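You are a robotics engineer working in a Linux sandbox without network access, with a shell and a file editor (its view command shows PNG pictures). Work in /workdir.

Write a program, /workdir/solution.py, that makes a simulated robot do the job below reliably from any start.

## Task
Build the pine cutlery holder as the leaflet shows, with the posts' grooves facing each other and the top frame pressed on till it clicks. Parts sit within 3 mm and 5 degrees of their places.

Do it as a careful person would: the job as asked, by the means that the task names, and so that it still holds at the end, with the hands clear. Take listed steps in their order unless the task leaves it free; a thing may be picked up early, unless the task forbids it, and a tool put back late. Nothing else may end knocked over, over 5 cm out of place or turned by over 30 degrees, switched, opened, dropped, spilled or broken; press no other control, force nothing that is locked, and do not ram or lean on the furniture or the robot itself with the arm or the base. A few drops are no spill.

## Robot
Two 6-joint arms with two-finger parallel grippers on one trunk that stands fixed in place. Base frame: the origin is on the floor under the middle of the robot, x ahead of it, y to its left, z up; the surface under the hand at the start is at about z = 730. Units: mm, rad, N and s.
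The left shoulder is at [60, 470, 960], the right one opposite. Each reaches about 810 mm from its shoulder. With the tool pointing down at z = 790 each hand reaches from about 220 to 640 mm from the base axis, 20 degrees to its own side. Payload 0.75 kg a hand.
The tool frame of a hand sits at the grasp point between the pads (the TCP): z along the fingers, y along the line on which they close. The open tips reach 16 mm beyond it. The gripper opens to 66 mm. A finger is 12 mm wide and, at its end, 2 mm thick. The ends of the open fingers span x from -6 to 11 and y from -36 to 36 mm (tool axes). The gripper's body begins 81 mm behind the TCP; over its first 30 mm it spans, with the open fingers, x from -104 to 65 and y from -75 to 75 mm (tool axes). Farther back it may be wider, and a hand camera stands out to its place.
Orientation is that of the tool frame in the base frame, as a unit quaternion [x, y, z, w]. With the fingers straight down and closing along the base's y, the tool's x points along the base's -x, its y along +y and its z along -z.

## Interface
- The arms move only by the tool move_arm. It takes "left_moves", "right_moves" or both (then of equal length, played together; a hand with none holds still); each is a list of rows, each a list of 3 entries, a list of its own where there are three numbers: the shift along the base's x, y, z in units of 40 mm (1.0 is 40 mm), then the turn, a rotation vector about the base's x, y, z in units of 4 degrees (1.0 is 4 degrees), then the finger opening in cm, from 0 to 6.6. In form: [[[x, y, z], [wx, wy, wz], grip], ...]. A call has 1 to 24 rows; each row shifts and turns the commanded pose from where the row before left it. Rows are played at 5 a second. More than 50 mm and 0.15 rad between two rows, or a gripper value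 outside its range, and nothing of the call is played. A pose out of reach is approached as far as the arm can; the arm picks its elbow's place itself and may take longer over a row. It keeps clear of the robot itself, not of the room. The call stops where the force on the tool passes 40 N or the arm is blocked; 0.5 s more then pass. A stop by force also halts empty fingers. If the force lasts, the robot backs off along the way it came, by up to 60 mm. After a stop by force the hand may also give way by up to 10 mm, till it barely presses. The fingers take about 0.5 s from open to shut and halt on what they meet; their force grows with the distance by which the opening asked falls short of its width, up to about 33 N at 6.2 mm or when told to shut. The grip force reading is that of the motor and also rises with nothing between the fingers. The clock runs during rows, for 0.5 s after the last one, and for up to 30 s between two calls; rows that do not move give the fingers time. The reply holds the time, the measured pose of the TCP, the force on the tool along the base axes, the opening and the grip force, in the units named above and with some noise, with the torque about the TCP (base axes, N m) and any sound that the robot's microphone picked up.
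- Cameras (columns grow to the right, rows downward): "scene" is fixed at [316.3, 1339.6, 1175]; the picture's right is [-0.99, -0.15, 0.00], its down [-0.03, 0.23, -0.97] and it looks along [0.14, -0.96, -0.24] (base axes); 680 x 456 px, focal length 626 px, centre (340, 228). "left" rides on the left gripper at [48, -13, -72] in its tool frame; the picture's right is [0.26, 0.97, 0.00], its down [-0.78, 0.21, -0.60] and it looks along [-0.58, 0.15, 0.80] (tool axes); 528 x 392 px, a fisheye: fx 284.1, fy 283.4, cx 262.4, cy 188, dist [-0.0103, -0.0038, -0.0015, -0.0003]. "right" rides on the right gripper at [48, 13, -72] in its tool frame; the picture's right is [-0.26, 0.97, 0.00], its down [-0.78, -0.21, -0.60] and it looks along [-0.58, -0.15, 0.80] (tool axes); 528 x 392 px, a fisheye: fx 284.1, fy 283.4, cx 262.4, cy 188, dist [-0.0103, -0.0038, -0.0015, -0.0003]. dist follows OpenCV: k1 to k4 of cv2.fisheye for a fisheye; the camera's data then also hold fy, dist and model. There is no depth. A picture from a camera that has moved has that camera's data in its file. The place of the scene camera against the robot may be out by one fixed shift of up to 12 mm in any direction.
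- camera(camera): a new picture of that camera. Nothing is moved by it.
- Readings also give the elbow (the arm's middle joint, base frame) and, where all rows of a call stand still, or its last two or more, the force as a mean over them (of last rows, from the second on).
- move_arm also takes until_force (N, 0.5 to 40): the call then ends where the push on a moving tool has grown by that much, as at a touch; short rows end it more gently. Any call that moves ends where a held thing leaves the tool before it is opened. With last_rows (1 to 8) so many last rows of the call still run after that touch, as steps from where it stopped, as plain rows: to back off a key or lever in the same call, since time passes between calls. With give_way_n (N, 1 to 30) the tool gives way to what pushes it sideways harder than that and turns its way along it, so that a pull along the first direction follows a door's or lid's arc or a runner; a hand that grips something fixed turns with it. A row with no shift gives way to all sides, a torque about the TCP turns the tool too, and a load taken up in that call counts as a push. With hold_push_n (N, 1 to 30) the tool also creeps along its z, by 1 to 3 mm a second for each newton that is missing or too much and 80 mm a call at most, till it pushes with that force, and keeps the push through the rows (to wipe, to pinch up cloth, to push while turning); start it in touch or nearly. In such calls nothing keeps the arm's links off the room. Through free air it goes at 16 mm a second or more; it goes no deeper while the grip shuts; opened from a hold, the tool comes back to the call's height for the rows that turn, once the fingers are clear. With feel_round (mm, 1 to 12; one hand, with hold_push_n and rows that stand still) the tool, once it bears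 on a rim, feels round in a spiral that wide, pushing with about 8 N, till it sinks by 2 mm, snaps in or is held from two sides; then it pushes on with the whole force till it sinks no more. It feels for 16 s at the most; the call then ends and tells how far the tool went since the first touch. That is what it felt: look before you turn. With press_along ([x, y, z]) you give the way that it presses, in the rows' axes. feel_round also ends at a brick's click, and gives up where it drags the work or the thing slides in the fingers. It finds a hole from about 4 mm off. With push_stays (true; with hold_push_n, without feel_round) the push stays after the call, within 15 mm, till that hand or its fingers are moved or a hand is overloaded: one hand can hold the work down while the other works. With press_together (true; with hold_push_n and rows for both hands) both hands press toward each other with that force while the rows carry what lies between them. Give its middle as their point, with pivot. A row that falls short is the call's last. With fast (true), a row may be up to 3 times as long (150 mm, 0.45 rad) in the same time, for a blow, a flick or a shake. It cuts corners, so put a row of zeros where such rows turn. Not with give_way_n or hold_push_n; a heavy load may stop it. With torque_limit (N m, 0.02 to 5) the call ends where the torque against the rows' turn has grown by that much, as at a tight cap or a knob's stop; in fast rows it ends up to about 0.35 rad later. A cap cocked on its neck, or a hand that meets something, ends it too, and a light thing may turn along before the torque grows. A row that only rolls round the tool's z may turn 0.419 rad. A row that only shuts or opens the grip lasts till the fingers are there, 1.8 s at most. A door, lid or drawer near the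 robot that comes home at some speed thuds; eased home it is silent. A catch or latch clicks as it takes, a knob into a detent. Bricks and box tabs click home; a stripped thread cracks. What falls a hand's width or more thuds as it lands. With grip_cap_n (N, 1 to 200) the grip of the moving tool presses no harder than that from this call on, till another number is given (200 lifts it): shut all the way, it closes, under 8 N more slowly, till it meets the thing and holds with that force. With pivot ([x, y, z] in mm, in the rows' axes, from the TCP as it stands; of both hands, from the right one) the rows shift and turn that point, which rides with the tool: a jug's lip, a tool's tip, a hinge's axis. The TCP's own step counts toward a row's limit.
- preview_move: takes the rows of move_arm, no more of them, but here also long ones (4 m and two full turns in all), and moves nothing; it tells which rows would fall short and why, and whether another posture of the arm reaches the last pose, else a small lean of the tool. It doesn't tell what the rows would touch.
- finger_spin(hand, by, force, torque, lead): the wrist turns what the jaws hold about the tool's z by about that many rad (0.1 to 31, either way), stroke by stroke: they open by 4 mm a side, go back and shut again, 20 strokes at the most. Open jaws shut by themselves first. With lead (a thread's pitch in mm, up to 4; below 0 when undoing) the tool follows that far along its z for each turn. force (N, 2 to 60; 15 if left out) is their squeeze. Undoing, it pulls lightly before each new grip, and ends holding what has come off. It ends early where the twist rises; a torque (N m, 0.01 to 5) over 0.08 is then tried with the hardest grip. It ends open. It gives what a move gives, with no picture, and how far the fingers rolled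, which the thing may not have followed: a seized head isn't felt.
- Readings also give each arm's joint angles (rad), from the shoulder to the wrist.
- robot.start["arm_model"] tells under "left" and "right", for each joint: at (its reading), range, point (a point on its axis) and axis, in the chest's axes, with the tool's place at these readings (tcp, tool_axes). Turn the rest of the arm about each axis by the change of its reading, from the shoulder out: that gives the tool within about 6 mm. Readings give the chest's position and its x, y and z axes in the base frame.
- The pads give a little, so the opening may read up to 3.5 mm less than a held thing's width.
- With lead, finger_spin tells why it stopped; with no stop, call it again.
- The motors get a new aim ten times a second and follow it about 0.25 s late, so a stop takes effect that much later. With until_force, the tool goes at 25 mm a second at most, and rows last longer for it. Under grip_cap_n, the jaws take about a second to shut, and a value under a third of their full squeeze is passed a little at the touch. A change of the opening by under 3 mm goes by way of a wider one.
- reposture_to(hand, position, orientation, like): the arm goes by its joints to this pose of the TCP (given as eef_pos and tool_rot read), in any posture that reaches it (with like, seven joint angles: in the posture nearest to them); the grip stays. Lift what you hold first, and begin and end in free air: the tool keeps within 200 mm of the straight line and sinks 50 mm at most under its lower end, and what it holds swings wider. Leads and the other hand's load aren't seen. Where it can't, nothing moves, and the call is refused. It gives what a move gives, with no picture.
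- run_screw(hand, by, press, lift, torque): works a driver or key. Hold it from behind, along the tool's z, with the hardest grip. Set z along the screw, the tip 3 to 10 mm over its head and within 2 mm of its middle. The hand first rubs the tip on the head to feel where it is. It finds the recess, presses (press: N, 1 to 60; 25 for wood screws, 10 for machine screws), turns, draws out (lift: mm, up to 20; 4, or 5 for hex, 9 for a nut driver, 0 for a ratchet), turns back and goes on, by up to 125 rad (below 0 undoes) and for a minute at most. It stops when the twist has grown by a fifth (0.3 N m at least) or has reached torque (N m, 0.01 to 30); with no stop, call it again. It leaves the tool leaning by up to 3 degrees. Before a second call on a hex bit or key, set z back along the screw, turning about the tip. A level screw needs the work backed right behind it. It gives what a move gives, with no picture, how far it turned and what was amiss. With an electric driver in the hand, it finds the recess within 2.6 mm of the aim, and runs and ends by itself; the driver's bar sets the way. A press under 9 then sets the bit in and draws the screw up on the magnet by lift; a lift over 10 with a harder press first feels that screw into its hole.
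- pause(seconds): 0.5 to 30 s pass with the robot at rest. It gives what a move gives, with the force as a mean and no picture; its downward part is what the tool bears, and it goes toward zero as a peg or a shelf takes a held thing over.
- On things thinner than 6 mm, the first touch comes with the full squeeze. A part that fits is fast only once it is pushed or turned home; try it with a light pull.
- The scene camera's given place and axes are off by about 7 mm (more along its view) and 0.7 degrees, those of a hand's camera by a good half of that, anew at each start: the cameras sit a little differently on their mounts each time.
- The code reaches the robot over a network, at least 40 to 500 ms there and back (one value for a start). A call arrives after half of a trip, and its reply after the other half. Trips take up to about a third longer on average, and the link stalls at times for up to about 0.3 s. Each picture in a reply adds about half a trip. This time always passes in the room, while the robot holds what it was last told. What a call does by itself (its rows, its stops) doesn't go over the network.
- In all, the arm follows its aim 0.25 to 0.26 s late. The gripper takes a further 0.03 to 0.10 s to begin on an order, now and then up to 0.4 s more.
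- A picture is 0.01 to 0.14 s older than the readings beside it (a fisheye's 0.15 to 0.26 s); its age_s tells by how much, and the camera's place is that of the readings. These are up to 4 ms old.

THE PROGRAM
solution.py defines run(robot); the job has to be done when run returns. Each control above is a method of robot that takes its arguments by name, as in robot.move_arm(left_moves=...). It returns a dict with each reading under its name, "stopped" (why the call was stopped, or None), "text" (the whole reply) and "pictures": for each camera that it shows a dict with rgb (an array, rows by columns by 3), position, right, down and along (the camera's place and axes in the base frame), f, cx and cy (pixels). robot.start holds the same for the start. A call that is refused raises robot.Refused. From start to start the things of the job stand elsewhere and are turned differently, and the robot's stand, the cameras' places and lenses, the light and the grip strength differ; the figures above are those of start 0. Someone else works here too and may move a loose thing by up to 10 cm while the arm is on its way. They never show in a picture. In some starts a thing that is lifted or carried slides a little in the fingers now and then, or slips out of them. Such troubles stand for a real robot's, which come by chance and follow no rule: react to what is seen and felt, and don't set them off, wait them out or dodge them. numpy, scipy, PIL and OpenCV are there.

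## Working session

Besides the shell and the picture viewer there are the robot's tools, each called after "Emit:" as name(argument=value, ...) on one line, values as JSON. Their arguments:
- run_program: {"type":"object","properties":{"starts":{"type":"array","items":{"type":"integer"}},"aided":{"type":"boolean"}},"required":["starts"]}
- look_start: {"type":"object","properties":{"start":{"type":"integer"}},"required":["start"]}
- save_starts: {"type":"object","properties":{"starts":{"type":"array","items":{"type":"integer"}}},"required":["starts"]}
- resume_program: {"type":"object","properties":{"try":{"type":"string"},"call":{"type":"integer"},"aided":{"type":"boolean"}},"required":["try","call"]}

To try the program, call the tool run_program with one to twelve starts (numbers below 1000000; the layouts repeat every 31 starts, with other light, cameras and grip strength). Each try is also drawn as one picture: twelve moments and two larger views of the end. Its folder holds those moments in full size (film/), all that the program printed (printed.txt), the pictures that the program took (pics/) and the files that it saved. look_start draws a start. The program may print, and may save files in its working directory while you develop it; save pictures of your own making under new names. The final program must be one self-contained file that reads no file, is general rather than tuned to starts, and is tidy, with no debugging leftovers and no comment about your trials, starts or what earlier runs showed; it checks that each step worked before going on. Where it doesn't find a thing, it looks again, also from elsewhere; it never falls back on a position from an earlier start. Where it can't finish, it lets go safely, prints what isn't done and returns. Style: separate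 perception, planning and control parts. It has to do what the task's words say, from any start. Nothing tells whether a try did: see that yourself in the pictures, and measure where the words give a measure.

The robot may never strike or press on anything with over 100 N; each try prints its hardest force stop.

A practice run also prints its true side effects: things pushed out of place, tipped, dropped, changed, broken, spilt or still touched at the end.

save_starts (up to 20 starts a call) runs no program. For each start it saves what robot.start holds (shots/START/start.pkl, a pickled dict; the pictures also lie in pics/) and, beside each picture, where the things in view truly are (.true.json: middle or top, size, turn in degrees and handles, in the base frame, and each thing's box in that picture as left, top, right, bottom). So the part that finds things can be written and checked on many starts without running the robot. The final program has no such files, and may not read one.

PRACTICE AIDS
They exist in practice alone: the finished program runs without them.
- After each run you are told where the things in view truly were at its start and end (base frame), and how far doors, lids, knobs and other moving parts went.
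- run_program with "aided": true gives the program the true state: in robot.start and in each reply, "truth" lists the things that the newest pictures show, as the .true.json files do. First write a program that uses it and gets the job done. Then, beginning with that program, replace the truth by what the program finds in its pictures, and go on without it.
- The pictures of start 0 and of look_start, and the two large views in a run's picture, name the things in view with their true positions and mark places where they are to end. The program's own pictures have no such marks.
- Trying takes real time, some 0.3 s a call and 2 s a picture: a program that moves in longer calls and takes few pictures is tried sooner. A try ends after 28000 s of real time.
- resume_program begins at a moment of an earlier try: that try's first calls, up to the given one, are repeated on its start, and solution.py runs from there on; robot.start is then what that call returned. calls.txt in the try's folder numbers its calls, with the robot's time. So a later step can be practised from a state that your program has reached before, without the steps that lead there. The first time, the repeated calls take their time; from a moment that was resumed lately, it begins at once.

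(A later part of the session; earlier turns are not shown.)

```bash
cd /workdir/dev; cat src/a_geometry.py src/b_kit.py
```

```text
"""Builds the pine cutlery holder: four posts, two wide panels, three narrow panels, the top frame.

Parts of this file: geometry, the kit's shapes, perception, planning, control, and the job itself.
Units are mm, rad and N; poses are 4 x 4 matrices in the robot's base frame unless said otherwise.
"""
import functools
import itertools

import cv2
import numpy as np
from scipy.spatial import ConvexHull
from scipy.spatial.transform import Rotation

# ======================================================================================
# Geometry
# ======================================================================================

SIDES = ('left', 'right')
OTHER = {'left': 'right', 'right': 'left'}
SIGN = {'left': 1, 'right': -1}
X, Y, Z = np.eye(3)
DEG = np.pi / 180


def turn(vector):
    return Rotation.from_rotvec(vector).as_matrix()


def turn_vector(matrix):
    return Rotation.from_matrix(matrix).as_rotvec()


def about(axis, angle):
    """The rotation (or rotations) about the x, y or z axis."""
    result = np.tile(np.eye(3), np.shape(angle) + (1, 1))
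    i, j = (axis + 1) % 3, (axis + 2) % 3
    result[..., i, i] = result[..., j, j] = np.cos(angle)
    result[..., j, i], result[..., i, j] = np.sin(angle), -np.sin(angle)
    return result


def about_y(angle):
    return about(1, angle)


def about_z(angle):
    return about(2, angle)


def pose(position=(0, 0, 0), rotation=np.eye(3)):
    result = np.eye(4)
    result[:3, :3], result[:3, 3] = rotation, position
    return result


def upright(x, y, z, yaw=0.0):
    return pose((x, y, z), about_z(yaw))


def nudge(step):
    """The pose (or poses) made of a shift and a rotation vector."""
    step = np.asarray(step, float)
    result = np.tile(np.eye(4), step.shape[:-1] + (1, 1))
    result[..., :3, :3], result[..., :3, 3] = turn(step[..., 3:]), step[..., :3]
    return result


def invert(frame):
    return pose(-frame[:3, :3].T @ frame[:3, 3], frame[:3, :3].T)


def carry(frame, points):
    return points @ np.swapaxes(frame[..., :3, :3], -1, -2) + (frame[:, None, :3, 3] if frame.ndim == 3 else frame[:3, 3])


def offset(first, second):
    """The shift and the rotation vector that lead from one pose to another, in the axes of the first."""
    step = invert(first) @ second
    return np.r_[step[:3, 3], turn_vector(step[:3, :3])]


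def raised(frame, height):
    return pose(Z * height) @ frame


def yaw_of(frame):
    return np.arctan2(frame[1, 0], frame[0, 0])


def tilt_of(frame):
    return np.arccos(np.clip(frame[2, 2], -1, 1))


def wrap(angle, period=2 * np.pi):
    return (angle + period / 2) % period - period / 2


def blend(first, second, share):
    """The pose that lies that share of the straight way from the first to the second."""
    rotation = turn(share * turn_vector(second[:3, :3] @ first[:3, :3].T)) @ first[:3, :3]
    return pose(first[:3, 3] + share * (second[:3, 3] - first[:3, 3]), rotation)


def twists_of(frame):
    """How shifts along and turns about a frame's axes move the space: columns of (velocity at 0, spin)."""
    axes = frame[:3, :3]
    return np.block([[axes, np.cross(frame[:3, 3], axes.T).T], [np.zeros((3, 3)), axes]])


def hand_pose(position, heading=0.0, lean=0.0):
    """Fingers down, closing across the heading, their tips leaning forward along it."""
    return pose(position, about_z(heading) @ about_y(np.pi - lean))


SHOULDER = {side: np.array([60.0, 470.0 * SIGN[side], 960.0]) for side in SIDES}
UPPER_ARM, FOREARM, HAND = np.array([60.0, 0.0, 300.0]), 300.0, 200.0


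def arm_chain(side, joints):
    """The tool's pose, and each joint's axis and a point on it."""
    s = -SIGN[side]
    upper = about_z(s * joints[0]) @ about_y(joints[1])
    elbow = SHOULDER[side] + upper @ UPPER_ARM
    fore = upper @ about_y(joints[2])
    wrist = elbow + FOREARM * fore[:, 2]
    hand = fore @ about_z(s * joints[3]) @ about_y(joints[4])
    axes = np.array([s * Z, upper[:, 1], upper[:, 1], s * fore[:, 2], hand[:, 1], s * hand[:, 2]])
    points = np.array([SHOULDER[side], SHOULDER[side], elbow, wrist, wrist, wrist])
    return pose(wrist + HAND * hand[:, 2], hand @ about_z(s * joints[5])), axes, points


def tool_at(side, joints):
    return arm_chain(side, joints)[0]


def joints_for(side, tool):
    """The joint angles, elbow up, that put the tool there (or many tools); a stretched arm if it is too far."""
    s = -SIGN[side]
    x, y, z = np.moveaxis(wrist_of(side, tool), -1, 0)
    upper, crook = np.linalg.norm(UPPER_ARM), np.arctan2(UPPER_ARM[0], UPPER_ARM[2])
    bend = np.arccos(np.clip((x * x + y * y + z * z - upper ** 2 - FOREARM ** 2) / (2 * upper * FOREARM), -1, 1))
    waist = np.arctan2(y, x)
    shoulder = np.arctan2(np.hypot(x, y), z) - np.arctan2(FOREARM * np.sin(bend), upper + FOREARM * np.cos(bend)) - crook
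    rest = about_y(-shoulder - bend - crook) @ about_z(-waist) @ tool[..., :3, :3]
    return np.stack([s * waist, shoulder, bend + crook, s * np.arctan2(rest[..., 1, 2], rest[..., 0, 2]),
                     np.arccos(np.clip(rest[..., 2, 2], -1, 1)), s * np.arctan2(rest[..., 2, 1], -rest[..., 2, 0])], -1)


def wrist_of(side, tool):
    """The way from the shoulder to the wrist."""
    return tool[..., :3, 3] - HAND * tool[..., :3, 2] - SHOULDER[side]


def bearing(side, point):
    """The heading from the shoulder to a point."""
    return np.arctan2(point[1] - SHOULDER[side][1], point[0] - SHOULDER[side][0])


def camera_mount(side):
    """The hand camera's nominal pose in the tool frame (x right, y down, z along its view)."""
    s = SIGN[side]
    axes = np.array([[.2567 * s, .9665, 0], [-.775, .2058 * s, -.5975], [-.5775, .1533 * s, .8018]]).T
    return pose((48.5, -12.7 * s, -73.0), turn(turn_vector(axes)))


# ======================================================================================
# The kit's and the gripper's shapes
# ======================================================================================

PINE, WALNUT, GREY, RACK = 1, 2, 3, 4
TABLE_Z, BOARD_THICKNESS, BASE_THICKNESS = 730.0, 8.0, 20.0
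HOLE_X, HOLE_Y = 62.0, 37.0
TENON, POST_TOP, DOWEL_TOP, PANEL_HEIGHT, RIB_TOP = 13.0, 101.0, 109.0, 87.5, 77.5


class Shape:
    """A rigid thing made of boxes (x0, x1, y0, y1, z0, z1, material), as the cameras see it.

    Its edges are sampled as points with directions, grouped in short runs; its faces as spots with
    a material. Round holes add rings of edge; blanks are boxes that hide things but show no edges.
    """

    def __init__(self, boxes, step=2.0, rings=(), blanks=()):
        self.low, self.high = self.corners(boxes)
        self.materials = np.array([box[6] for box in boxes])
        lines = self.straight_edges(step) + [self.ring(*ring) for ring in rings]
        self.points = np.concatenate([points for points, _ in lines])
        self.directions = np.concatenate([directions for _, directions in lines])
        self.line = np.concatenate([np.full(len(points), k) for k, (points, _) in enumerate(lines)])
        bits = np.concatenate([np.arange(len(points)) // (4 if np.ptp(directions, axis=0).max() == 0 else 2)
                               for points, directions in lines])
        self.run = np.unique(self.line * 1000 + bits, return_inverse=True)[1]
        self.spots, self.spot_materials = self.face_spots(4 * step)
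        self.low, self.high = self.corners(list(boxes) + list(blanks))
        self.skin = self.skin_points()

    @staticmethod
    def corners(boxes):
        spans = np.array([box[:6] for box in boxes], float).reshape(-1, 3, 2)
        return spans.min(2), spans.max(2)

    def material_at(self, points):
        inside = ((points[:, None] > self.low) & (points[:, None] < self.high)).all(2)
        return (inside * self.materials).max(1)

    def straight_edges(self, step):
        """The pieces of the boxes' edges along which the surface folds or changes its material."""
        lines = []
        for a, along in enumerate(np.eye(3)):
            first, second = np.roll(along, 1), np.roll(along, 2)
            places = {(u, v) for low, high in zip(self.low, self.high)
                      for u in (low @ first, high @ first) for v in (low @ second, high @ second)}
            stations = np.arange(self.low[:, a].min() + .513 * step, self.high[:, a].max() - .3 * step, step)
            for u, v in sorted(places):
                points = u * first + v * second + stations[:, None] * along
                around = np.array([self.material_at(points + .05 * (i * first + j * second))
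                                   for i in (-1, 1) for j in (-1, 1)])
                solid = (around > 0).sum(0)
                shows = (solid % 2 == 1) | ((solid == 2) & (2 * around.max(0) != around.sum(0)))
                if shows.sum() > 1:
                    lines.append((points[shows], np.tile(along, (shows.sum(), 1))))
        return lines

    @staticmethod
    def ring(centre, radius):
        angles = np.arange(20) * np.pi / 10
        outward = np.c_[np.cos(angles), np.sin(angles), 0 * angles]
        return np.array(centre) + radius * outward, np.cross(Z, outward)

    def face_spots(self, step):
        spots, materials = [], []
        for low, high, material in zip(self.low, self.high, self.materials):
            counts = np.maximum(1, np.round((high - low) / step)).astype(int)
            grids = [low[a] + (np.arange(counts[a]) + .5) / counts[a] * (high[a] - low[a]) for a in range(3)]
            for a, face in [(a, face) for a in range(3) for face in (low[a] - .02, high[a] + .02)]:
                points = np.array(list(itertools.product(*[[face] if b == a else grids[b] for b in range(3)])))
                points = points[(self.material_at(points) == 0) & (points[:, 2] > 0)]
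                spots.append(points)
                materials.append(np.full(len(points), material))
        return np.concatenate(spots), np.concatenate(materials)

    def skin_points(self, step=8.0):
        """A coarse lattice on the boxes' faces, for keeping clear of them."""
        points = []
        for low, high in zip(self.low, self.high):
            lattice = np.array(list(itertools.product(*[np.linspace(a, b, int(2 + (b - a) / step)) for a, b in zip(low, high)])))
            points.append(lattice[((lattice == low) | (lattice == high)).any(1)])
        points = np.concatenate(points)
        return points[np.unique(np.round(points / 6), axis=0, return_index=True)[1]]

    def hides(self, eye, points):
        """Which points (in this shape's frame) it hides from the eye."""
        rays = points - eye
        rays[np.abs(rays) < 1e-9] = 1e-9
        first, second = (self.low + .08 - eye) / rays[:, None], (self.high - .08 - eye) / rays[:, None]
        enter, leave = np.minimum(first, second).max(2), np.maximum(first, second).min(2)
        return ((enter < leave) & (enter < 1) & (leave > 0)).any(1)

    def distance(self, points):
        """How far the points (in this shape's frame) are from it."""
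        gaps = np.maximum(0, np.maximum(self.low - points[:, None], points[:, None] - self.high))
        return np.sqrt((gaps ** 2).sum(2).min(1))


def holed_base(half=5.7):
    x0, x1, y0, y1 = HOLE_X - half, HOLE_X + half, HOLE_Y - half, HOLE_Y + half
    slabs = [(-80, 80, -y0, y0), (-80, 80, y1, 55), (-80, 80, -55, -y1)]
    slabs += [(u, v, s * y0, s * y1) for s in (-1, 1) for u, v in ((-80, -x1), (-x0, x0), (x1, 80))]
    return [slab + (0, BASE_THICKNESS, PINE) for slab in slabs] + [(-80, 80, -55, 55, 0, 6, PINE)]


BASE = Shape(holed_base())
# A post's grooves open to its own +x and +y.
POST = Shape([box + (TENON, POST_TOP, WALNUT) for box in
              ((-9, 3.9, -9, 3.9), (3.9, 9, -9, -3.5), (-9, -3.5, 3.9, 9), (3.5, 9, 3.5, 9))]
             + [(-5, 5, -5, 5, 0, TENON, PINE)], step=1.5, blanks=[(-4, 4, -4, 4, POST_TOP, DOWEL_TOP)])
# A wide panel's ribs stand out to its own +y.
WIDE_PANEL = Shape([(-57.5, 57.5, -3, 3, 0, PANEL_HEIGHT, PINE)]
                   + [(s * 3.5, s * 8.3, 3, 8, 0, RIB_TOP, WALNUT) for s in (-1, 1)])
NARROW_PANEL = Shape([(-32.5, 32.5, -3, 3, 0, PANEL_HEIGHT, PINE)])
FRAME = Shape([box + (0, 10, WALNUT) for s in (-1, 1) for box in ((-73, 73, s * 27, s * 47), (s * 53, s * 73, -27, 27))]
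              + [(-6, 6, -27, 27, 0, 28, WALNUT)],
              rings=[((i * HOLE_X, j * HOLE_Y, 10), 4.0) for i in (-1, 1) for j in (-1, 1)])

# How the kit comes packed: each part's shape and its (x, y, yaw) on its board.
POST_RACK = [(POST, x, -85, yaw * DEG) for x, yaw in ((-100, 90), (-34, 0), (32, -90), (98, 90))] \
    + [(WIDE_PANEL, 0, y, np.pi) for y in (0, 85)]
PANEL_RACK = [(NARROW_PANEL, -75, y, 0) for y in (-85, 0, 85)]


def board_with(rack):
    holders = []
    for shape, x, y, _ in rack:
        half_x, half_y, top = {POST: (13, 13, 21), WIDE_PANEL: (50, 10, 26), NARROW_PANEL: (39, 10, 26)}[shape]
        holders.append((x - half_x, x + half_x, y - half_y, y + half_y, BOARD_THICKNESS, top))
    shape = Shape([(-145, 145, -135, 135, 0, BOARD_THICKNESS, GREY)], step=4.0, blanks=holders)
    free = shape.distance(shape.spots + 4 * Z) > 3
    shape.spots, shape.spot_materials = shape.spots[free], shape.spot_materials[free]
    shape.skin = shape.skin[shape.skin[:, 2] > 20]
    return shape


POST_BOARD, PANEL_BOARD = board_with(POST_RACK), board_with(PANEL_RACK)


class Place:
    """Where a part belongs on the base.

    Its slots are the part's right poses there. Coming down, the part can move sideways till it is
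    `hover` above a slot and enters its fit at `mouth`. The `mates` are the points of its foot that
    enter, and `play` is how far they may be off along its x and y.
    """

    def __init__(self, name, shape, position, yaws, mouth, hover, mates, play):
        self.name, self.shape, self.mouth, self.hover = name, shape, mouth, hover
        self.slots = [upright(*position, yaw * DEG) for yaw in yaws]
        self.mates, self.play = np.array([(x, y, 0.0) for x, y in mates]), np.array(play)


CORNERS = ((-1, -1), (1, -1), (1, 1), (-1, 1))
POST_FOOT, POST_HEIGHT = BASE_THICKNESS - TENON, POST_TOP - TENON
# The leaflet's steps, each with the places that it fills.
LEAFLET = [
    [Place('corner post', POST, (i * HOLE_X, j * HOLE_Y, POST_FOOT), [90 * k], TENON, TENON + 5, [(0, 0)], (.8, .8))
     for k, (i, j) in enumerate(CORNERS)],
    [Place('wide panel', WIDE_PANEL, (0, j * HOLE_Y, BASE_THICKNESS), [90 + 90 * j], POST_HEIGHT, POST_HEIGHT + 12,
           [(-55.5, 0), (55.5, 0)], (1.1, .55)) for j in (-1, 1)],
    [Place('end panel', NARROW_PANEL, (i * HOLE_X, 0, BASE_THICKNESS), [90, -90], POST_HEIGHT, POST_HEIGHT + 12,
           [(-30.5, 0), (30.5, 0)], (1.1, .55)) for i in (-1, 1)],
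    [Place('divider', NARROW_PANEL, (0, 0, BASE_THICKNESS), [90, -90], RIB_TOP, PANEL_HEIGHT + 5,
           [(-31, 0), (31, 0)], (1.2, .55))],
    [Place('top frame', FRAME, (0, 0, BASE_THICKNESS + POST_HEIGHT), [0, 180], 8, 14,
           [(i * HOLE_X, j * HOLE_Y) for i, j in CORNERS], (1.4, 1.4))]]

# A finger in the tool frame, with y counted outward from its pad: convex pieces, and the straight
# edges that its own hand's camera sees against the background.
FINGER_PIECES = [
    np.array([(-1.5, 0, 16), (8, 0, 16), (8.5, 2, 16), (-1.5, 2, 16), (-26, 7, -53), (-26, 30, -50), (17, 5.5, -38), (19.7, 26, -39)]),
    np.array([(x, y, z) for x, z in ((14, -35), (21, -38), (26.5, -46), (26.5, -60), (14, -60)) for y in (6, 30)]),
    np.array(list(itertools.product((-26, 24), (7, 30), (-53, -81))))]
FINGER_EDGES = [((-1.05, 0, 16.07), (-26.12, 6.97, -52.64)), ((7.81, 0, 16.2), (-1.75, -.1, 15.87)),
                ((8.54, 1.9, 16.72), (19.7, 26.23, -38.98))]
# The rest of the gripper: its body with the bracket, and the camera.
HAND_PIECES = [np.array(list(itertools.product((-45, 45), (-75, 75), (-81, -111)))),
               np.array(list(itertools.product((-125, -45), (-35, 35), (-81, -135)))),
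               np.array(list(itertools.product((-35, 35), (-35, 35), (-111, -230)))),
               np.array(list(itertools.product((35, 70), (-32, 32), (-66, -111))))]


def gripper_pieces(opening):
    fingers = [(piece + Y * opening / 2) * (1, s, 1) for piece in FINGER_PIECES for s in (-1, 1)]
    return fingers, HAND_PIECES


def between_corners(piece, count):
    """Points on the lines between all corners of a convex piece."""
    first, second = np.triu_indices(len(piece), 1)
    shares = np.linspace(0, 1, count)[:, None, None]
    return (piece[first] * shares + piece[second] * (1 - shares)).reshape(-1, 3)
```

```bash
cd /workdir/dev; cat src/c_perception.py
```

```text
# ======================================================================================
# Perception
# ======================================================================================


def read_joints(reply, side):
    return joints_for(side, pose(reply[side + '_eef_pos'], Rotation.from_quat(reply[side + '_tool_rot']).as_matrix()))


class Picture:
    """One picture of a hand's camera, with the arms' readings at that moment."""

    def __init__(self, data, reply, side, white=None):
        self.side, self.rgb = side, data['rgb']
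        self.focal, self.centre = np.array([data['f'], data['fy']]), np.array([data['cx'], data['cy']])
        self.distortion = data['dist']
        self.joints = {s: read_joints(reply, s) for s in SIDES}
        self.opening = {s: reply[s + '_grip_width'] for s in SIDES}
        self.smooth = cv2.GaussianBlur(self.rgb.astype(np.float32), (0, 0), .6)
        self.white = self.table_colour() if white is None else white
        self.clear = np.ones(self.rgb.shape[:2], bool)
        self.cues = {}

    def chroma(self):
        light = np.log(cv2.GaussianBlur(self.smooth, (0, 0), .8) + 4)
        return np.dstack([light[..., 0] - light[..., 1], light[..., 1] - light[..., 2]])

    def table_colour(self):
        """The chroma of the bright yellowish table top, against which the camera's colour cast is taken out."""
        chroma, green = self.chroma(), self.smooth[..., 1]
        yellowish = chroma[..., 1] > .18
        return np.median(chroma[yellowish & (green >= np.percentile(green[yellowish], 50))], axis=0) \
            if yellowish.mean() > .05 else None

    def project(self, points):
        """Pixels of points in the camera's frame."""
        off_axis = np.hypot(points[..., 0], points[..., 1]) + 1e-9
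        angle = np.arctan2(off_axis, points[..., 2])
        square, k = np.minimum(angle * angle, 2), self.distortion
        radius = angle * (1 + square * (k[0] + square * (k[1] + square * (k[2] + square * k[3]))))
        return points[..., :2] * (radius / off_axis)[..., None] * self.focal + self.centre

    def cells(self, pixels):
        height, width = self.clear.shape
        return np.clip(pixels[..., 1] + .5, 0, height - 1).astype(int), np.clip(pixels[..., 0] + .5, 0, width - 1).astype(int)

    def mask_out(self, pieces):
        """Marks what is not worth looking at: the picture's rim, and convex pieces (in the camera's frame)."""
        covered = np.zeros(self.clear.shape, np.uint8)
        for piece in pieces:
            points = between_corners(piece, 7)
            points = points[points[:, 2] > .2 * np.linalg.norm(points, axis=1)]
            if len(points) > 2:
                cv2.fillConvexPoly(covered, cv2.convexHull(self.project(points).round().astype(np.int32)), 1)
        covered[[0, -1]] = covered[:, [0, -1]] = 1
        rows, columns = np.indices(covered.shape)
        covered[np.hypot(columns - self.centre[0], rows - self.centre[1]) > 290] = 1
        self.clear, self.cues = cv2.dilate(covered, np.ones((7, 7))) == 0, {}

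    def cue_maps(self, blur):
        """Per pixel: how strongly and which way an edge runs (2 maps), and how like each material it is (-1 to 1)."""
        if 0 not in self.cues:
            light = np.log(self.smooth + 12)
            gx, gy = cv2.Sobel(light, -1, 1, 0) / 8, cv2.Sobel(light, -1, 0, 1) / 8
            energy = (gx * gx + gy * gy).sum(2) + .035 ** 2
            chroma = self.chroma() - (self.white if self.white is not None else (.07, .32))
            yellow = chroma[..., 1]
            red = chroma[..., 0] - .24 * yellow
            ramp = lambda value, width: np.clip(value / width, -1, 1)
            pine = np.minimum.reduce([ramp(red - .018, .015), ramp(.1 - red, .03), ramp(yellow + .08, .05)])
            grey = np.minimum(ramp(-.05 - red, .025), ramp(-.18 - yellow, .06))
            maps = [(gy * gy - gx * gx).sum(2) / energy, -2 * (gx * gy).sum(2) / energy,
                    pine, ramp(red - .1, .03), grey]
            self.cues[0] = (np.dstack(maps) * self.clear[..., None]).astype(np.float32)
        if blur not in self.cues:
            self.cues[blur] = cv2.GaussianBlur(self.cues[0], (0, 0), blur, borderType=cv2.BORDER_CONSTANT)
            self.cues[blur][..., :2] *= np.sqrt(blur)
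        return self.cues[blur]

    def likeness(self, marks, frames, blur):
        """How well the picture bears out the marks, for each of the frames that carry them into the camera's."""
        points, directions, spots, materials = marks
        maps, frames = self.cue_maps(blur), frames.astype(np.float32)
        pixels = self.project(carry(frames, points))
        run = self.project(carry(frames, points + directions)) - pixels
        u, v, edge = run[..., 0], run[..., 1], maps[self.cells(pixels)]
        along = (edge[..., 0] * (u * u - v * v) + edge[..., 1] * 2 * u * v) / (u * u + v * v + .05)
        return along.mean(1) + .5 * maps[self.cells(self.project(carry(frames, spots))) + (1 + materials,)].mean(1)

    def find_edges(self, points, directions, runs, reach, strong=12):
        """For each run of points (in the camera's frame), how far across it the picture's edge lies.

        Returns each run's first index, its middle, the pixels that it moves across itself for each mm
        along the camera's axes, the edge's offset in pixels, and how plain that edge is (0 to 1).
        """
        pixels = self.project(points)
        along = self.project(points + .1 * directions) - pixels
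        length = np.linalg.norm(along, axis=1)
        along /= length[:, None] + 1e-9
        across = along[:, ::-1] * (-1, 1)
        gains = np.stack([((self.project(points + .05 * axis) - pixels) * across).sum(1) / .05 for axis in np.eye(3)], 1)
        stations = np.arange(-reach - 1.5, reach + 1.6, .5)
        profile = 0
        for shift in (-.7, .7):
            grid = (pixels + shift * along)[:, None] + stations[:, None] * across[:, None]
            profile += cv2.remap(self.smooth, grid.astype(np.float32), None, cv2.INTER_CUBIC, borderMode=cv2.BORDER_REPLICATE) / 2
        first = np.flatnonzero(np.r_[True, np.diff(runs) != 0])
        count = np.diff(np.r_[first, len(runs)])
        mean = lambda values: (np.add.reduceat(values, first).T / count).T
        profile = np.maximum(mean(profile), 1)
        slope = np.linalg.norm(profile[:, 2:] - profile[:, :-2], axis=2)
        stations = stations[2:-2]
        peaks = (slope[:, 1:-1] >= slope[:, 2:]) & (slope[:, 1:-1] > slope[:, :-2])
        merit = peaks * np.minimum(slope[:, 1:-1], strong) * np.exp(-.5 * (stations / (.6 * reach)) ** 2)
        best, rows = merit.argmax(1), np.arange(len(first))
        before, top, after = (slope[rows, best + k] for k in range(3))
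        shifts = stations[best] + .25 * (before - after) / np.minimum(before - 2 * top + after, -1e-6)
        plain = (merit.max(1) > 0) * np.clip((top - 2) / 6, 0, 1) * np.minimum(mean(length) * count * 4, 1)
        return first, mean(points), mean(gains), shifts, plain


class Body:
    """Something with a pose: in the room (no parent), on another body, or on a hand (parent 'left' or 'right')."""

    def __init__(self, name, shape, slot):
        self.name, self.shape, self.slot = name, shape, slice(slot, slot + 6)
        self.parent, self.local, self.known = None, np.eye(4), False

    def root(self):
        return self.parent.root() if isinstance(self.parent, Body) else self


def spread(shift, height, tilt, yaw):
    """Standard deviations of a pose in its own frame, from mm and degrees."""
    return np.array([shift, shift, height, tilt * DEG, tilt * DEG, yaw * DEG])


class Scene:
    """Where everything is, kept by a Kalman filter that is fed with the edges in the hands' pictures.

    Besides the bodies' poses it keeps what the arms' readings miss: an offset for each joint, which
    drifts as the arm moves, and the way each camera sits on its hand.
    """

    def __init__(self, joints):
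        self.joints, self.joints_seen = dict(joints), dict(joints)
        self.offsets = {side: np.zeros(6) for side in SIDES}
        self.offset_slot = {side: slice(6 * k, 6 * k + 6) for k, side in enumerate(SIDES)}
        self.covariance = np.diag(np.tile([.01, .012, .015, .04, .04, .05], 2) ** 2)
        self.nodes, self.random = [], np.random.default_rng(0)
        self.cameras = {side: self.add(side + ' camera', None) for side in SIDES}
        for side, camera in self.cameras.items():
            self.put(camera, side, camera_mount(side), spread(2.5, 3.5, .35, .45))

    # ---- bookkeeping

    def add(self, name, shape):
        self.nodes.append(Body(name, shape, len(self.covariance)))
        self.covariance = np.pad(self.covariance, (0, 6))
        self.loosen(self.nodes[-1], np.ones(6))
        return self.nodes[-1]

    def put(self, body, parent, local, deviations):
        body.parent, body.local, body.known = parent, local, True
        self.covariance[body.slot] = self.covariance[:, body.slot] = 0
        self.loosen(body, deviations)

    def loosen(self, body, deviations):
        self.covariance[body.slot, body.slot] += np.diag(np.square(deviations) + 1e-10)

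    def let_slip(self, body, amount):
        """Allows for a held body having slid between the pads, and turned about the line on which they close."""
        motion = twists_of(invert(body.local) @ pose(8 * Z)) * amount * np.array([.12, .02, .12, .03 * DEG, .25 * DEG, .03 * DEG])
        self.covariance[body.slot, body.slot] += motion @ motion.T

    def relax(self, body, home, deviations, share):
        """Forgets a share of what is known of a body's pose beyond that it is near its home."""
        kept = np.sqrt(1 - share)
        body.local = blend(home, body.local, kept)
        self.covariance[body.slot] *= kept
        self.covariance[:, body.slot] *= kept
        self.loosen(body, deviations * np.sqrt(share))

    def forget(self, body):
        body.known = False

    def hand_over(self, body, parent, deviations):
        self.put(body, parent, invert(self.pose(parent)) @ self.pose(body), deviations)

    def bodies(self):
        return [body for body in self.nodes if body.shape and body.known and body.root().known]

    def family(self, head):
        return [body for body in self.bodies() if body is head or body.parent is head]

    def save(self):
        return dict(self.offsets), [(node.parent, node.local, node.known) for node in self.nodes], self.covariance.copy()

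    def restore(self, saved, step=None):
        """Goes back to saved poses, or to those moved by a step of the filter's state."""
        step = np.zeros(len(self.covariance)) if step is None else step
        self.offsets = {side: saved[0][side] + step[self.offset_slot[side]] for side in SIDES}
        for node, (parent, local, known) in zip(self.nodes, saved[1]):
            node.parent, node.local, node.known = parent, local @ nudge(step[node.slot]), known
        self.covariance = saved[2].copy()

    def pose(self, node, joints=None):
        """The true pose of a body or of a hand's tool."""
        if node is None:
            return np.eye(4)
        if node in SIDES:
            return tool_at(node, (joints or self.joints)[node] + self.offsets[node])
        return self.pose(node.parent, joints) @ node.local

    def twists(self, node, joints):
        """How each entry of the filter's state moves a body or a tool."""
        if isinstance(node, Body):
            result = self.twists(node.parent, joints)
            result[:, node.slot] = twists_of(self.pose(node, joints))
            return result
        result = np.zeros((6, len(self.covariance)))
        if node:
            _, axes, points = arm_chain(node, joints[node] + self.offsets[node])
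            result[:, self.offset_slot[node]] = np.c_[np.cross(points, axes), axes].T
        return result

    def sighting(self, picture, body):
        """A body's pose in a picture's camera frame, and how the filter's state moves it there."""
        camera = self.cameras[picture.side]
        to_camera = invert(self.pose(camera, picture.joints))
        motion = twists_of(to_camera) @ (self.twists(body, picture.joints) - self.twists(camera, picture.joints))
        return to_camera @ self.pose(body, picture.joints), motion

    # ---- what a picture should show

    def take_in(self, picture):
        """Lets the joints' offsets drift by the way the arms have come, and masks the grippers."""
        for side in SIDES:
            travel = np.linalg.norm(picture.joints[side] - self.joints_seen[side])
            slot = self.offset_slot[side]
            self.covariance[slot, slot] += np.diag(np.square([.001, .002, .002, .003, .003, .003]) * (travel + .02))
        self.joints_seen = dict(picture.joints)
        self.mask(picture)

    def mask(self, picture):
        side, other = picture.side, OTHER[picture.side]
        own = [carry(invert(self.cameras[side].local), piece) for piece in gripper_pieces(picture.opening[side])[0]]
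        to_camera = invert(self.pose(self.cameras[side], picture.joints)) @ self.pose(other, picture.joints)
        picture.mask_out(own + [carry(to_camera, piece) for piece in sum(gripper_pieces(picture.opening[other]), [])])

    def in_sight(self, picture, body, points):
        """The indices of those points on a body that the picture should show."""
        eye = self.pose(self.cameras[picture.side], picture.joints)
        points = carry(self.pose(body, picture.joints), points)
        index = np.flatnonzero(picture.clear[picture.cells(picture.project(carry(invert(eye), points)))])
        for other in self.bodies():
            if len(index):
                to_other = invert(self.pose(other, picture.joints))
                index = index[~other.shape.hides(carry(to_other, eye[:3, 3]), carry(to_other, points[index]))]
        return index

    def marks(self, picture, bodies, frame, count=250, only_in_sight=True):
        """A sample of the bodies' edges and spots in the given frame, for Picture.likeness."""
        columns = [], [], [], []
        for body in bodies:
            shape, place = body.shape, invert(frame) @ self.pose(body, picture.joints)
            edges, spots = ((self.in_sight(picture, body, points) if only_in_sight else np.flatnonzero(points[:, 2] > 6.5))
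                            for points in (shape.points, shape.spots))
            values = (carry(place, shape.points[edges]), shape.directions[edges] @ place[:3, :3].T,
                      carry(place, shape.spots[spots]), shape.spot_materials[spots])
            for column, value in zip(columns, values):
                column.append(value)
        points, directions, spots, materials = (np.concatenate(column) for column in columns)
        if min(len(points), len(spots)) < 8:
            return None
        some, few = self.random.permutation(len(points))[:count], self.random.permutation(len(spots))[:count]
        return points[some].astype(np.float32), directions[some].astype(np.float32), spots[few].astype(np.float32), materials[few]

    # ---- fitting

    def rough_step(self, picture, bodies, step, covariance):
        """Where bodies that move as one may be too far off for the edge fit, searches the picture for them.

        The search keeps to what the covariance allows. Returns the step and covariance that result.
        """
        eye = self.pose(self.cameras[picture.side], picture.joints)
        marks = self.marks(picture, bodies, eye)
        if marks is None:
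            return step, covariance
        middle = pose(marks[0].mean(0))
        motion = twists_of(invert(middle)) @ self.sighting(picture, bodies[0])[1]
        doubt = motion @ covariance @ motion.T + 1e-10 * np.eye(6)
        mean, scatter = np.zeros(6), 2 * doubt
        for attempt in range(14):
            trials = self.random.multivariate_normal(mean, scatter, 500 if attempt < 3 else 200, method='cholesky')
            frames = middle @ nudge(trials) @ invert(middle)
            wander = np.linalg.norm(picture.project(carry(frames[:40], marks[0][:40])).std(0), axis=1).mean()
            if wander < (2.0 if attempt == 0 else .8):
                break
            merit = picture.likeness(marks, frames, 6 if wander > 12 else 3 if wander > 4 else 1.5)
            merit -= .004 * (trials @ np.linalg.inv(doubt) * trials).sum(1)
            best = trials[np.argsort(-merit)[:25]]
            mean, scatter = best.mean(0), .8 * np.cov(best.T) + .2 * scatter
        if attempt == 0:
            return step, covariance
        gain = covariance @ motion.T @ np.linalg.inv(doubt)
        return step + gain @ mean, covariance - .98 * gain @ doubt @ gain.T

    def edge_rows(self, picture, body, index, reach):
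        """The filter's measurements for some of a body's edge points: Jacobian, offsets, plainness, precision."""
        shape = body.shape
        frame, motion = self.sighting(picture, body)
        first, middles, gains, offsets, plain = picture.find_edges(
            carry(frame, shape.points[index]), shape.directions[index] @ frame[:3, :3].T, shape.run[index], reach)
        lines = shape.line[index][first]
        variance = (.2 ** 2 + .1 ** 2 * (gains ** 2).sum(1)) * (1 + .4 * np.bincount(lines)[lines])
        return np.c_[gains, np.cross(middles, gains)] @ motion, offsets, plain, 1 / variance

    def finger_rows(self, picture, reach):
        """The same for the edges of the camera's own open fingers, which tell how it sits on the hand."""
        shares = np.linspace(.15, .85, 16)[:, None]
        edges = [(np.array(edge) + Y * picture.opening[picture.side] / 2) * (1, s, 1) for edge in FINGER_EDGES for s in (-1, 1)]
        points = np.concatenate([a + shares * (b - a) for a, b in edges])
        directions = np.repeat([(b - a) / np.linalg.norm(b - a) for a, b in edges], len(shares), axis=0)
        camera = self.cameras[picture.side]
        frame = invert(camera.local)
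        _, middles, gains, offsets, plain = picture.find_edges(
            carry(frame, points), directions @ frame[:3, :3].T, np.arange(len(points)) // 2, reach, strong=60)
        jacobian = np.zeros((len(offsets), len(self.covariance)))
        jacobian[:, camera.slot] = -np.c_[gains, np.cross(middles, gains)]
        return jacobian, offsets, plain, np.full(len(offsets), 1 / .7 ** 2)

    def settle(self, measure, reaches, step=None):
        """The filter's update, repeated with a shrinking reach while the model closes in on the edges."""
        saved, prior = self.save(), np.linalg.inv(self.covariance)
        step = np.zeros(len(prior)) if step is None else step
        for reach in reaches:
            self.restore(saved, step)
            rows = measure(reach)
            if not rows:
                return
            jacobian, offsets, plain, precision = (np.concatenate(column) for column in zip(*rows))
            wanted = offsets + jacobian @ step
            for width in (.6, .35, .25, .25):
                weights = plain * precision / (1 + ((wanted - jacobian @ step) / (width * reach + .2)) ** 2) ** 2
                information = prior + jacobian.T @ (jacobian * weights[:, None])
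                step = np.linalg.solve(information, jacobian.T @ (weights * wanted))
        self.restore(saved, step)
        covariance = np.linalg.inv(information)
        self.covariance = (covariance + covariance.T) / 2

    def fit(self, pictures, bodies):
        """Brings the estimate in line with what the pictures show of these bodies."""
        saved, step, covariance = self.save(), np.zeros(len(self.covariance)), self.covariance
        roots = sorted({body.root() for body in bodies}, key=lambda root: (np.trace(covariance[root.slot, root.slot]), root.name))
        for root, picture in itertools.product(roots, pictures):
            step, covariance = self.rough_step(picture, [body for body in bodies if body.root() is root], step, covariance)
            self.restore(saved, step)
        shown = [(picture, body, self.in_sight(picture, body, body.shape.points)) for picture in pictures for body in bodies]
        self.restore(saved)
        self.settle(lambda reach: [self.edge_rows(*entry, reach) for entry in shown if len(entry[2]) > 3], (5, 3, 2, 2), step)

    def fit_mount(self, picture):
        self.settle(lambda reach: [self.finger_rows(picture, reach)], (20, 14, 8, 4, 2))
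        self.mask(picture)

    def support(self, pictures, body):
        """How many runs of the body's edges are in sight, the share that is found, and how well its colour agrees."""
        found, tints = [np.zeros(0)], [np.zeros(0)]
        for picture in pictures:
            shape, frame = body.shape, self.sighting(picture, body)[0]
            edges, spots = self.in_sight(picture, body, shape.points), self.in_sight(picture, body, shape.spots)
            if len(edges) > 3:
                _, offsets, plain, _ = self.edge_rows(picture, body, edges, 2)
                found.append((np.abs(offsets) < .9) & (plain > .2))
            cells = picture.cells(picture.project(carry(frame, shape.spots[spots])))
            tints.append(picture.cue_maps(0)[cells + (1 + shape.spot_materials[spots],)] > 0)
        found, tints = np.concatenate(found), np.concatenate(tints)
        return len(found), found.sum() / max(len(found), 1), tints.sum() / max(len(tints), 1)

    def merit(self, pictures, bodies):
        """The share of the bodies' edges in sight that the pictures show, less if the colours disagree."""
        runs, edges, tint = np.array([self.support(pictures, body) for body in bodies]).T
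        return (runs @ edges - np.maximum(0, .5 * runs.sum() - runs @ tint)) / max(runs.sum(), 16)

    def candidates(self, pictures, body, centre, radius, yaws, grid, blur, count=3):
        """The likeliest upright poses of a body, with what stands on it, within a square about a centre."""
        self.put(body, None, pose(), np.ones(6))
        marks = self.marks(pictures[0], self.family(body), pose(), 120, only_in_sight=False)
        steps = np.arange(-radius, radius + 1, grid)
        shifts = np.array(list(itertools.product(steps, steps, [0]))) + centre
        frames, merits = [], []
        for yaw in yaws:
            batch = np.tile(pose(rotation=about_z(yaw)), (len(shifts), 1, 1))
            batch[:, :3, 3] = shifts
            frames.append(batch)
            merits.append(sum(picture.likeness(marks, invert(self.pose(self.cameras[picture.side], picture.joints)) @ batch, blur)
                              for picture in pictures))
        frames, merits, best = np.concatenate(frames), np.concatenate(merits), []
        for _ in range(count):
            best.append(frames[merits.argmax()])
            alike = np.abs(frames[:, :2, 0] @ best[-1][:2, 0]) > np.cos(20 * DEG)
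            merits[alike & (np.linalg.norm(frames[:, :2, 3] - best[-1][:2, 3], axis=1) < 3 * grid)] = -np.inf
        return best

    def locate(self, pictures, body, centre, radius, yaws, grid=8, blur=3, tilt=.1):
        """Searches for a body that stands level near the centre. Tells whether the pictures bear it out."""
        saved, outcomes = self.save(), []
        for candidate in self.candidates(pictures, body, centre, radius, yaws, grid, blur):
            self.restore(saved)
            self.put(body, None, candidate, spread(.6 * grid, .2 + tilt, tilt, .5 * (yaws[1] - yaws[0]) / DEG))
            self.fit(pictures, self.family(body))
            runs, edges, tint = np.array([self.support(pictures, member) for member in self.family(body)]).T
            edges, tint = runs @ edges / max(runs.sum(), 1), runs @ tint / max(runs.sum(), 1)
            outcomes.append((edges + tint if runs.sum() > 70 else 0, self.save()))
            if outcomes[-1][0] > 1.55:
                break
        merit, outcome = max(outcomes, key=lambda outcome: outcome[0])
        self.restore(outcome if merit > 1.3 else saved)
        return merit > 1.3


PLAY = {POST: spread(.5, .3, .3, 1.5), WIDE_PANEL: spread(.6, .3, .3, .4), NARROW_PANEL: spread(.6, .3, .3, .6), FRAME: spread(1, 2, 1, .6)}


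class Kit:
    """The kit's things in a scene, and which places are filled so far."""

    def __init__(self, scene):
        self.scene, self.filled, self.slots = scene, {}, {}
        self.base, self.frame = scene.add('base', BASE), scene.add('top frame', FRAME)
        self.boards = [scene.add('post board', POST_BOARD), scene.add('panel board', PANEL_BOARD)]
        self.parts = [self.frame]
        for board, rack in zip(self.boards, (POST_RACK, PANEL_RACK)):
            for shape, x, y, yaw in rack:
                self.parts.append(scene.add(f'part {len(self.parts)}', shape))
                scene.put(self.parts[-1], board, upright(x, y, BOARD_THICKNESS, yaw), spread(.7, .2, .4, .7))

    def spare(self, shape):
        return [part for part in self.parts if part.shape is shape and part.known and part not in self.filled.values()]

    def steps_left(self):
        steps = [[place for place in step if place not in self.filled] for step in LEAFLET]
        return [step for step in steps if step]

    def settle(self, place, slot, part):
        """Takes a part to be in its slot, anywhere within the play of its fit."""
        self.filled[place], self.slots[part] = part, slot
        self.scene.put(part, self.base, slot, PLAY[part.shape])

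    def rattle(self, share=.25):
        """Lets the fitted parts shift within their play."""
        for part in self.filled.values():
            self.scene.relax(part, self.slots[part], PLAY[part.shape], share)

    def seat(self, place, slot):
        """The slot in the room, shifted and turned to suit the parts that hold it as they really stand."""
        holders = [(self.scene.pose(part), self.slots[part], part.shape) for part in self.filled.values()]
        base = self.scene.pose(self.base)
        if place.shape is POST:
            return base @ slot
        mouths, moved = carry(raised(slot, place.mouth - 1), place.mates), []
        for mouth in mouths:
            real, ideal, _ = min(holders, key=lambda holder: holder[2].distance(carry(invert(holder[1]), mouth[None]))[0])
            moved.append(carry(invert(base @ slot) @ real @ invert(ideal), mouth)[:2] @ (1, 1j))
        moved = np.array(moved)
        yaw = np.angle(moved @ (place.mates[:, :2] @ (1, -1j)))
        return base @ slot @ upright(moved.mean().real, moved.mean().imag, 0, yaw)
```

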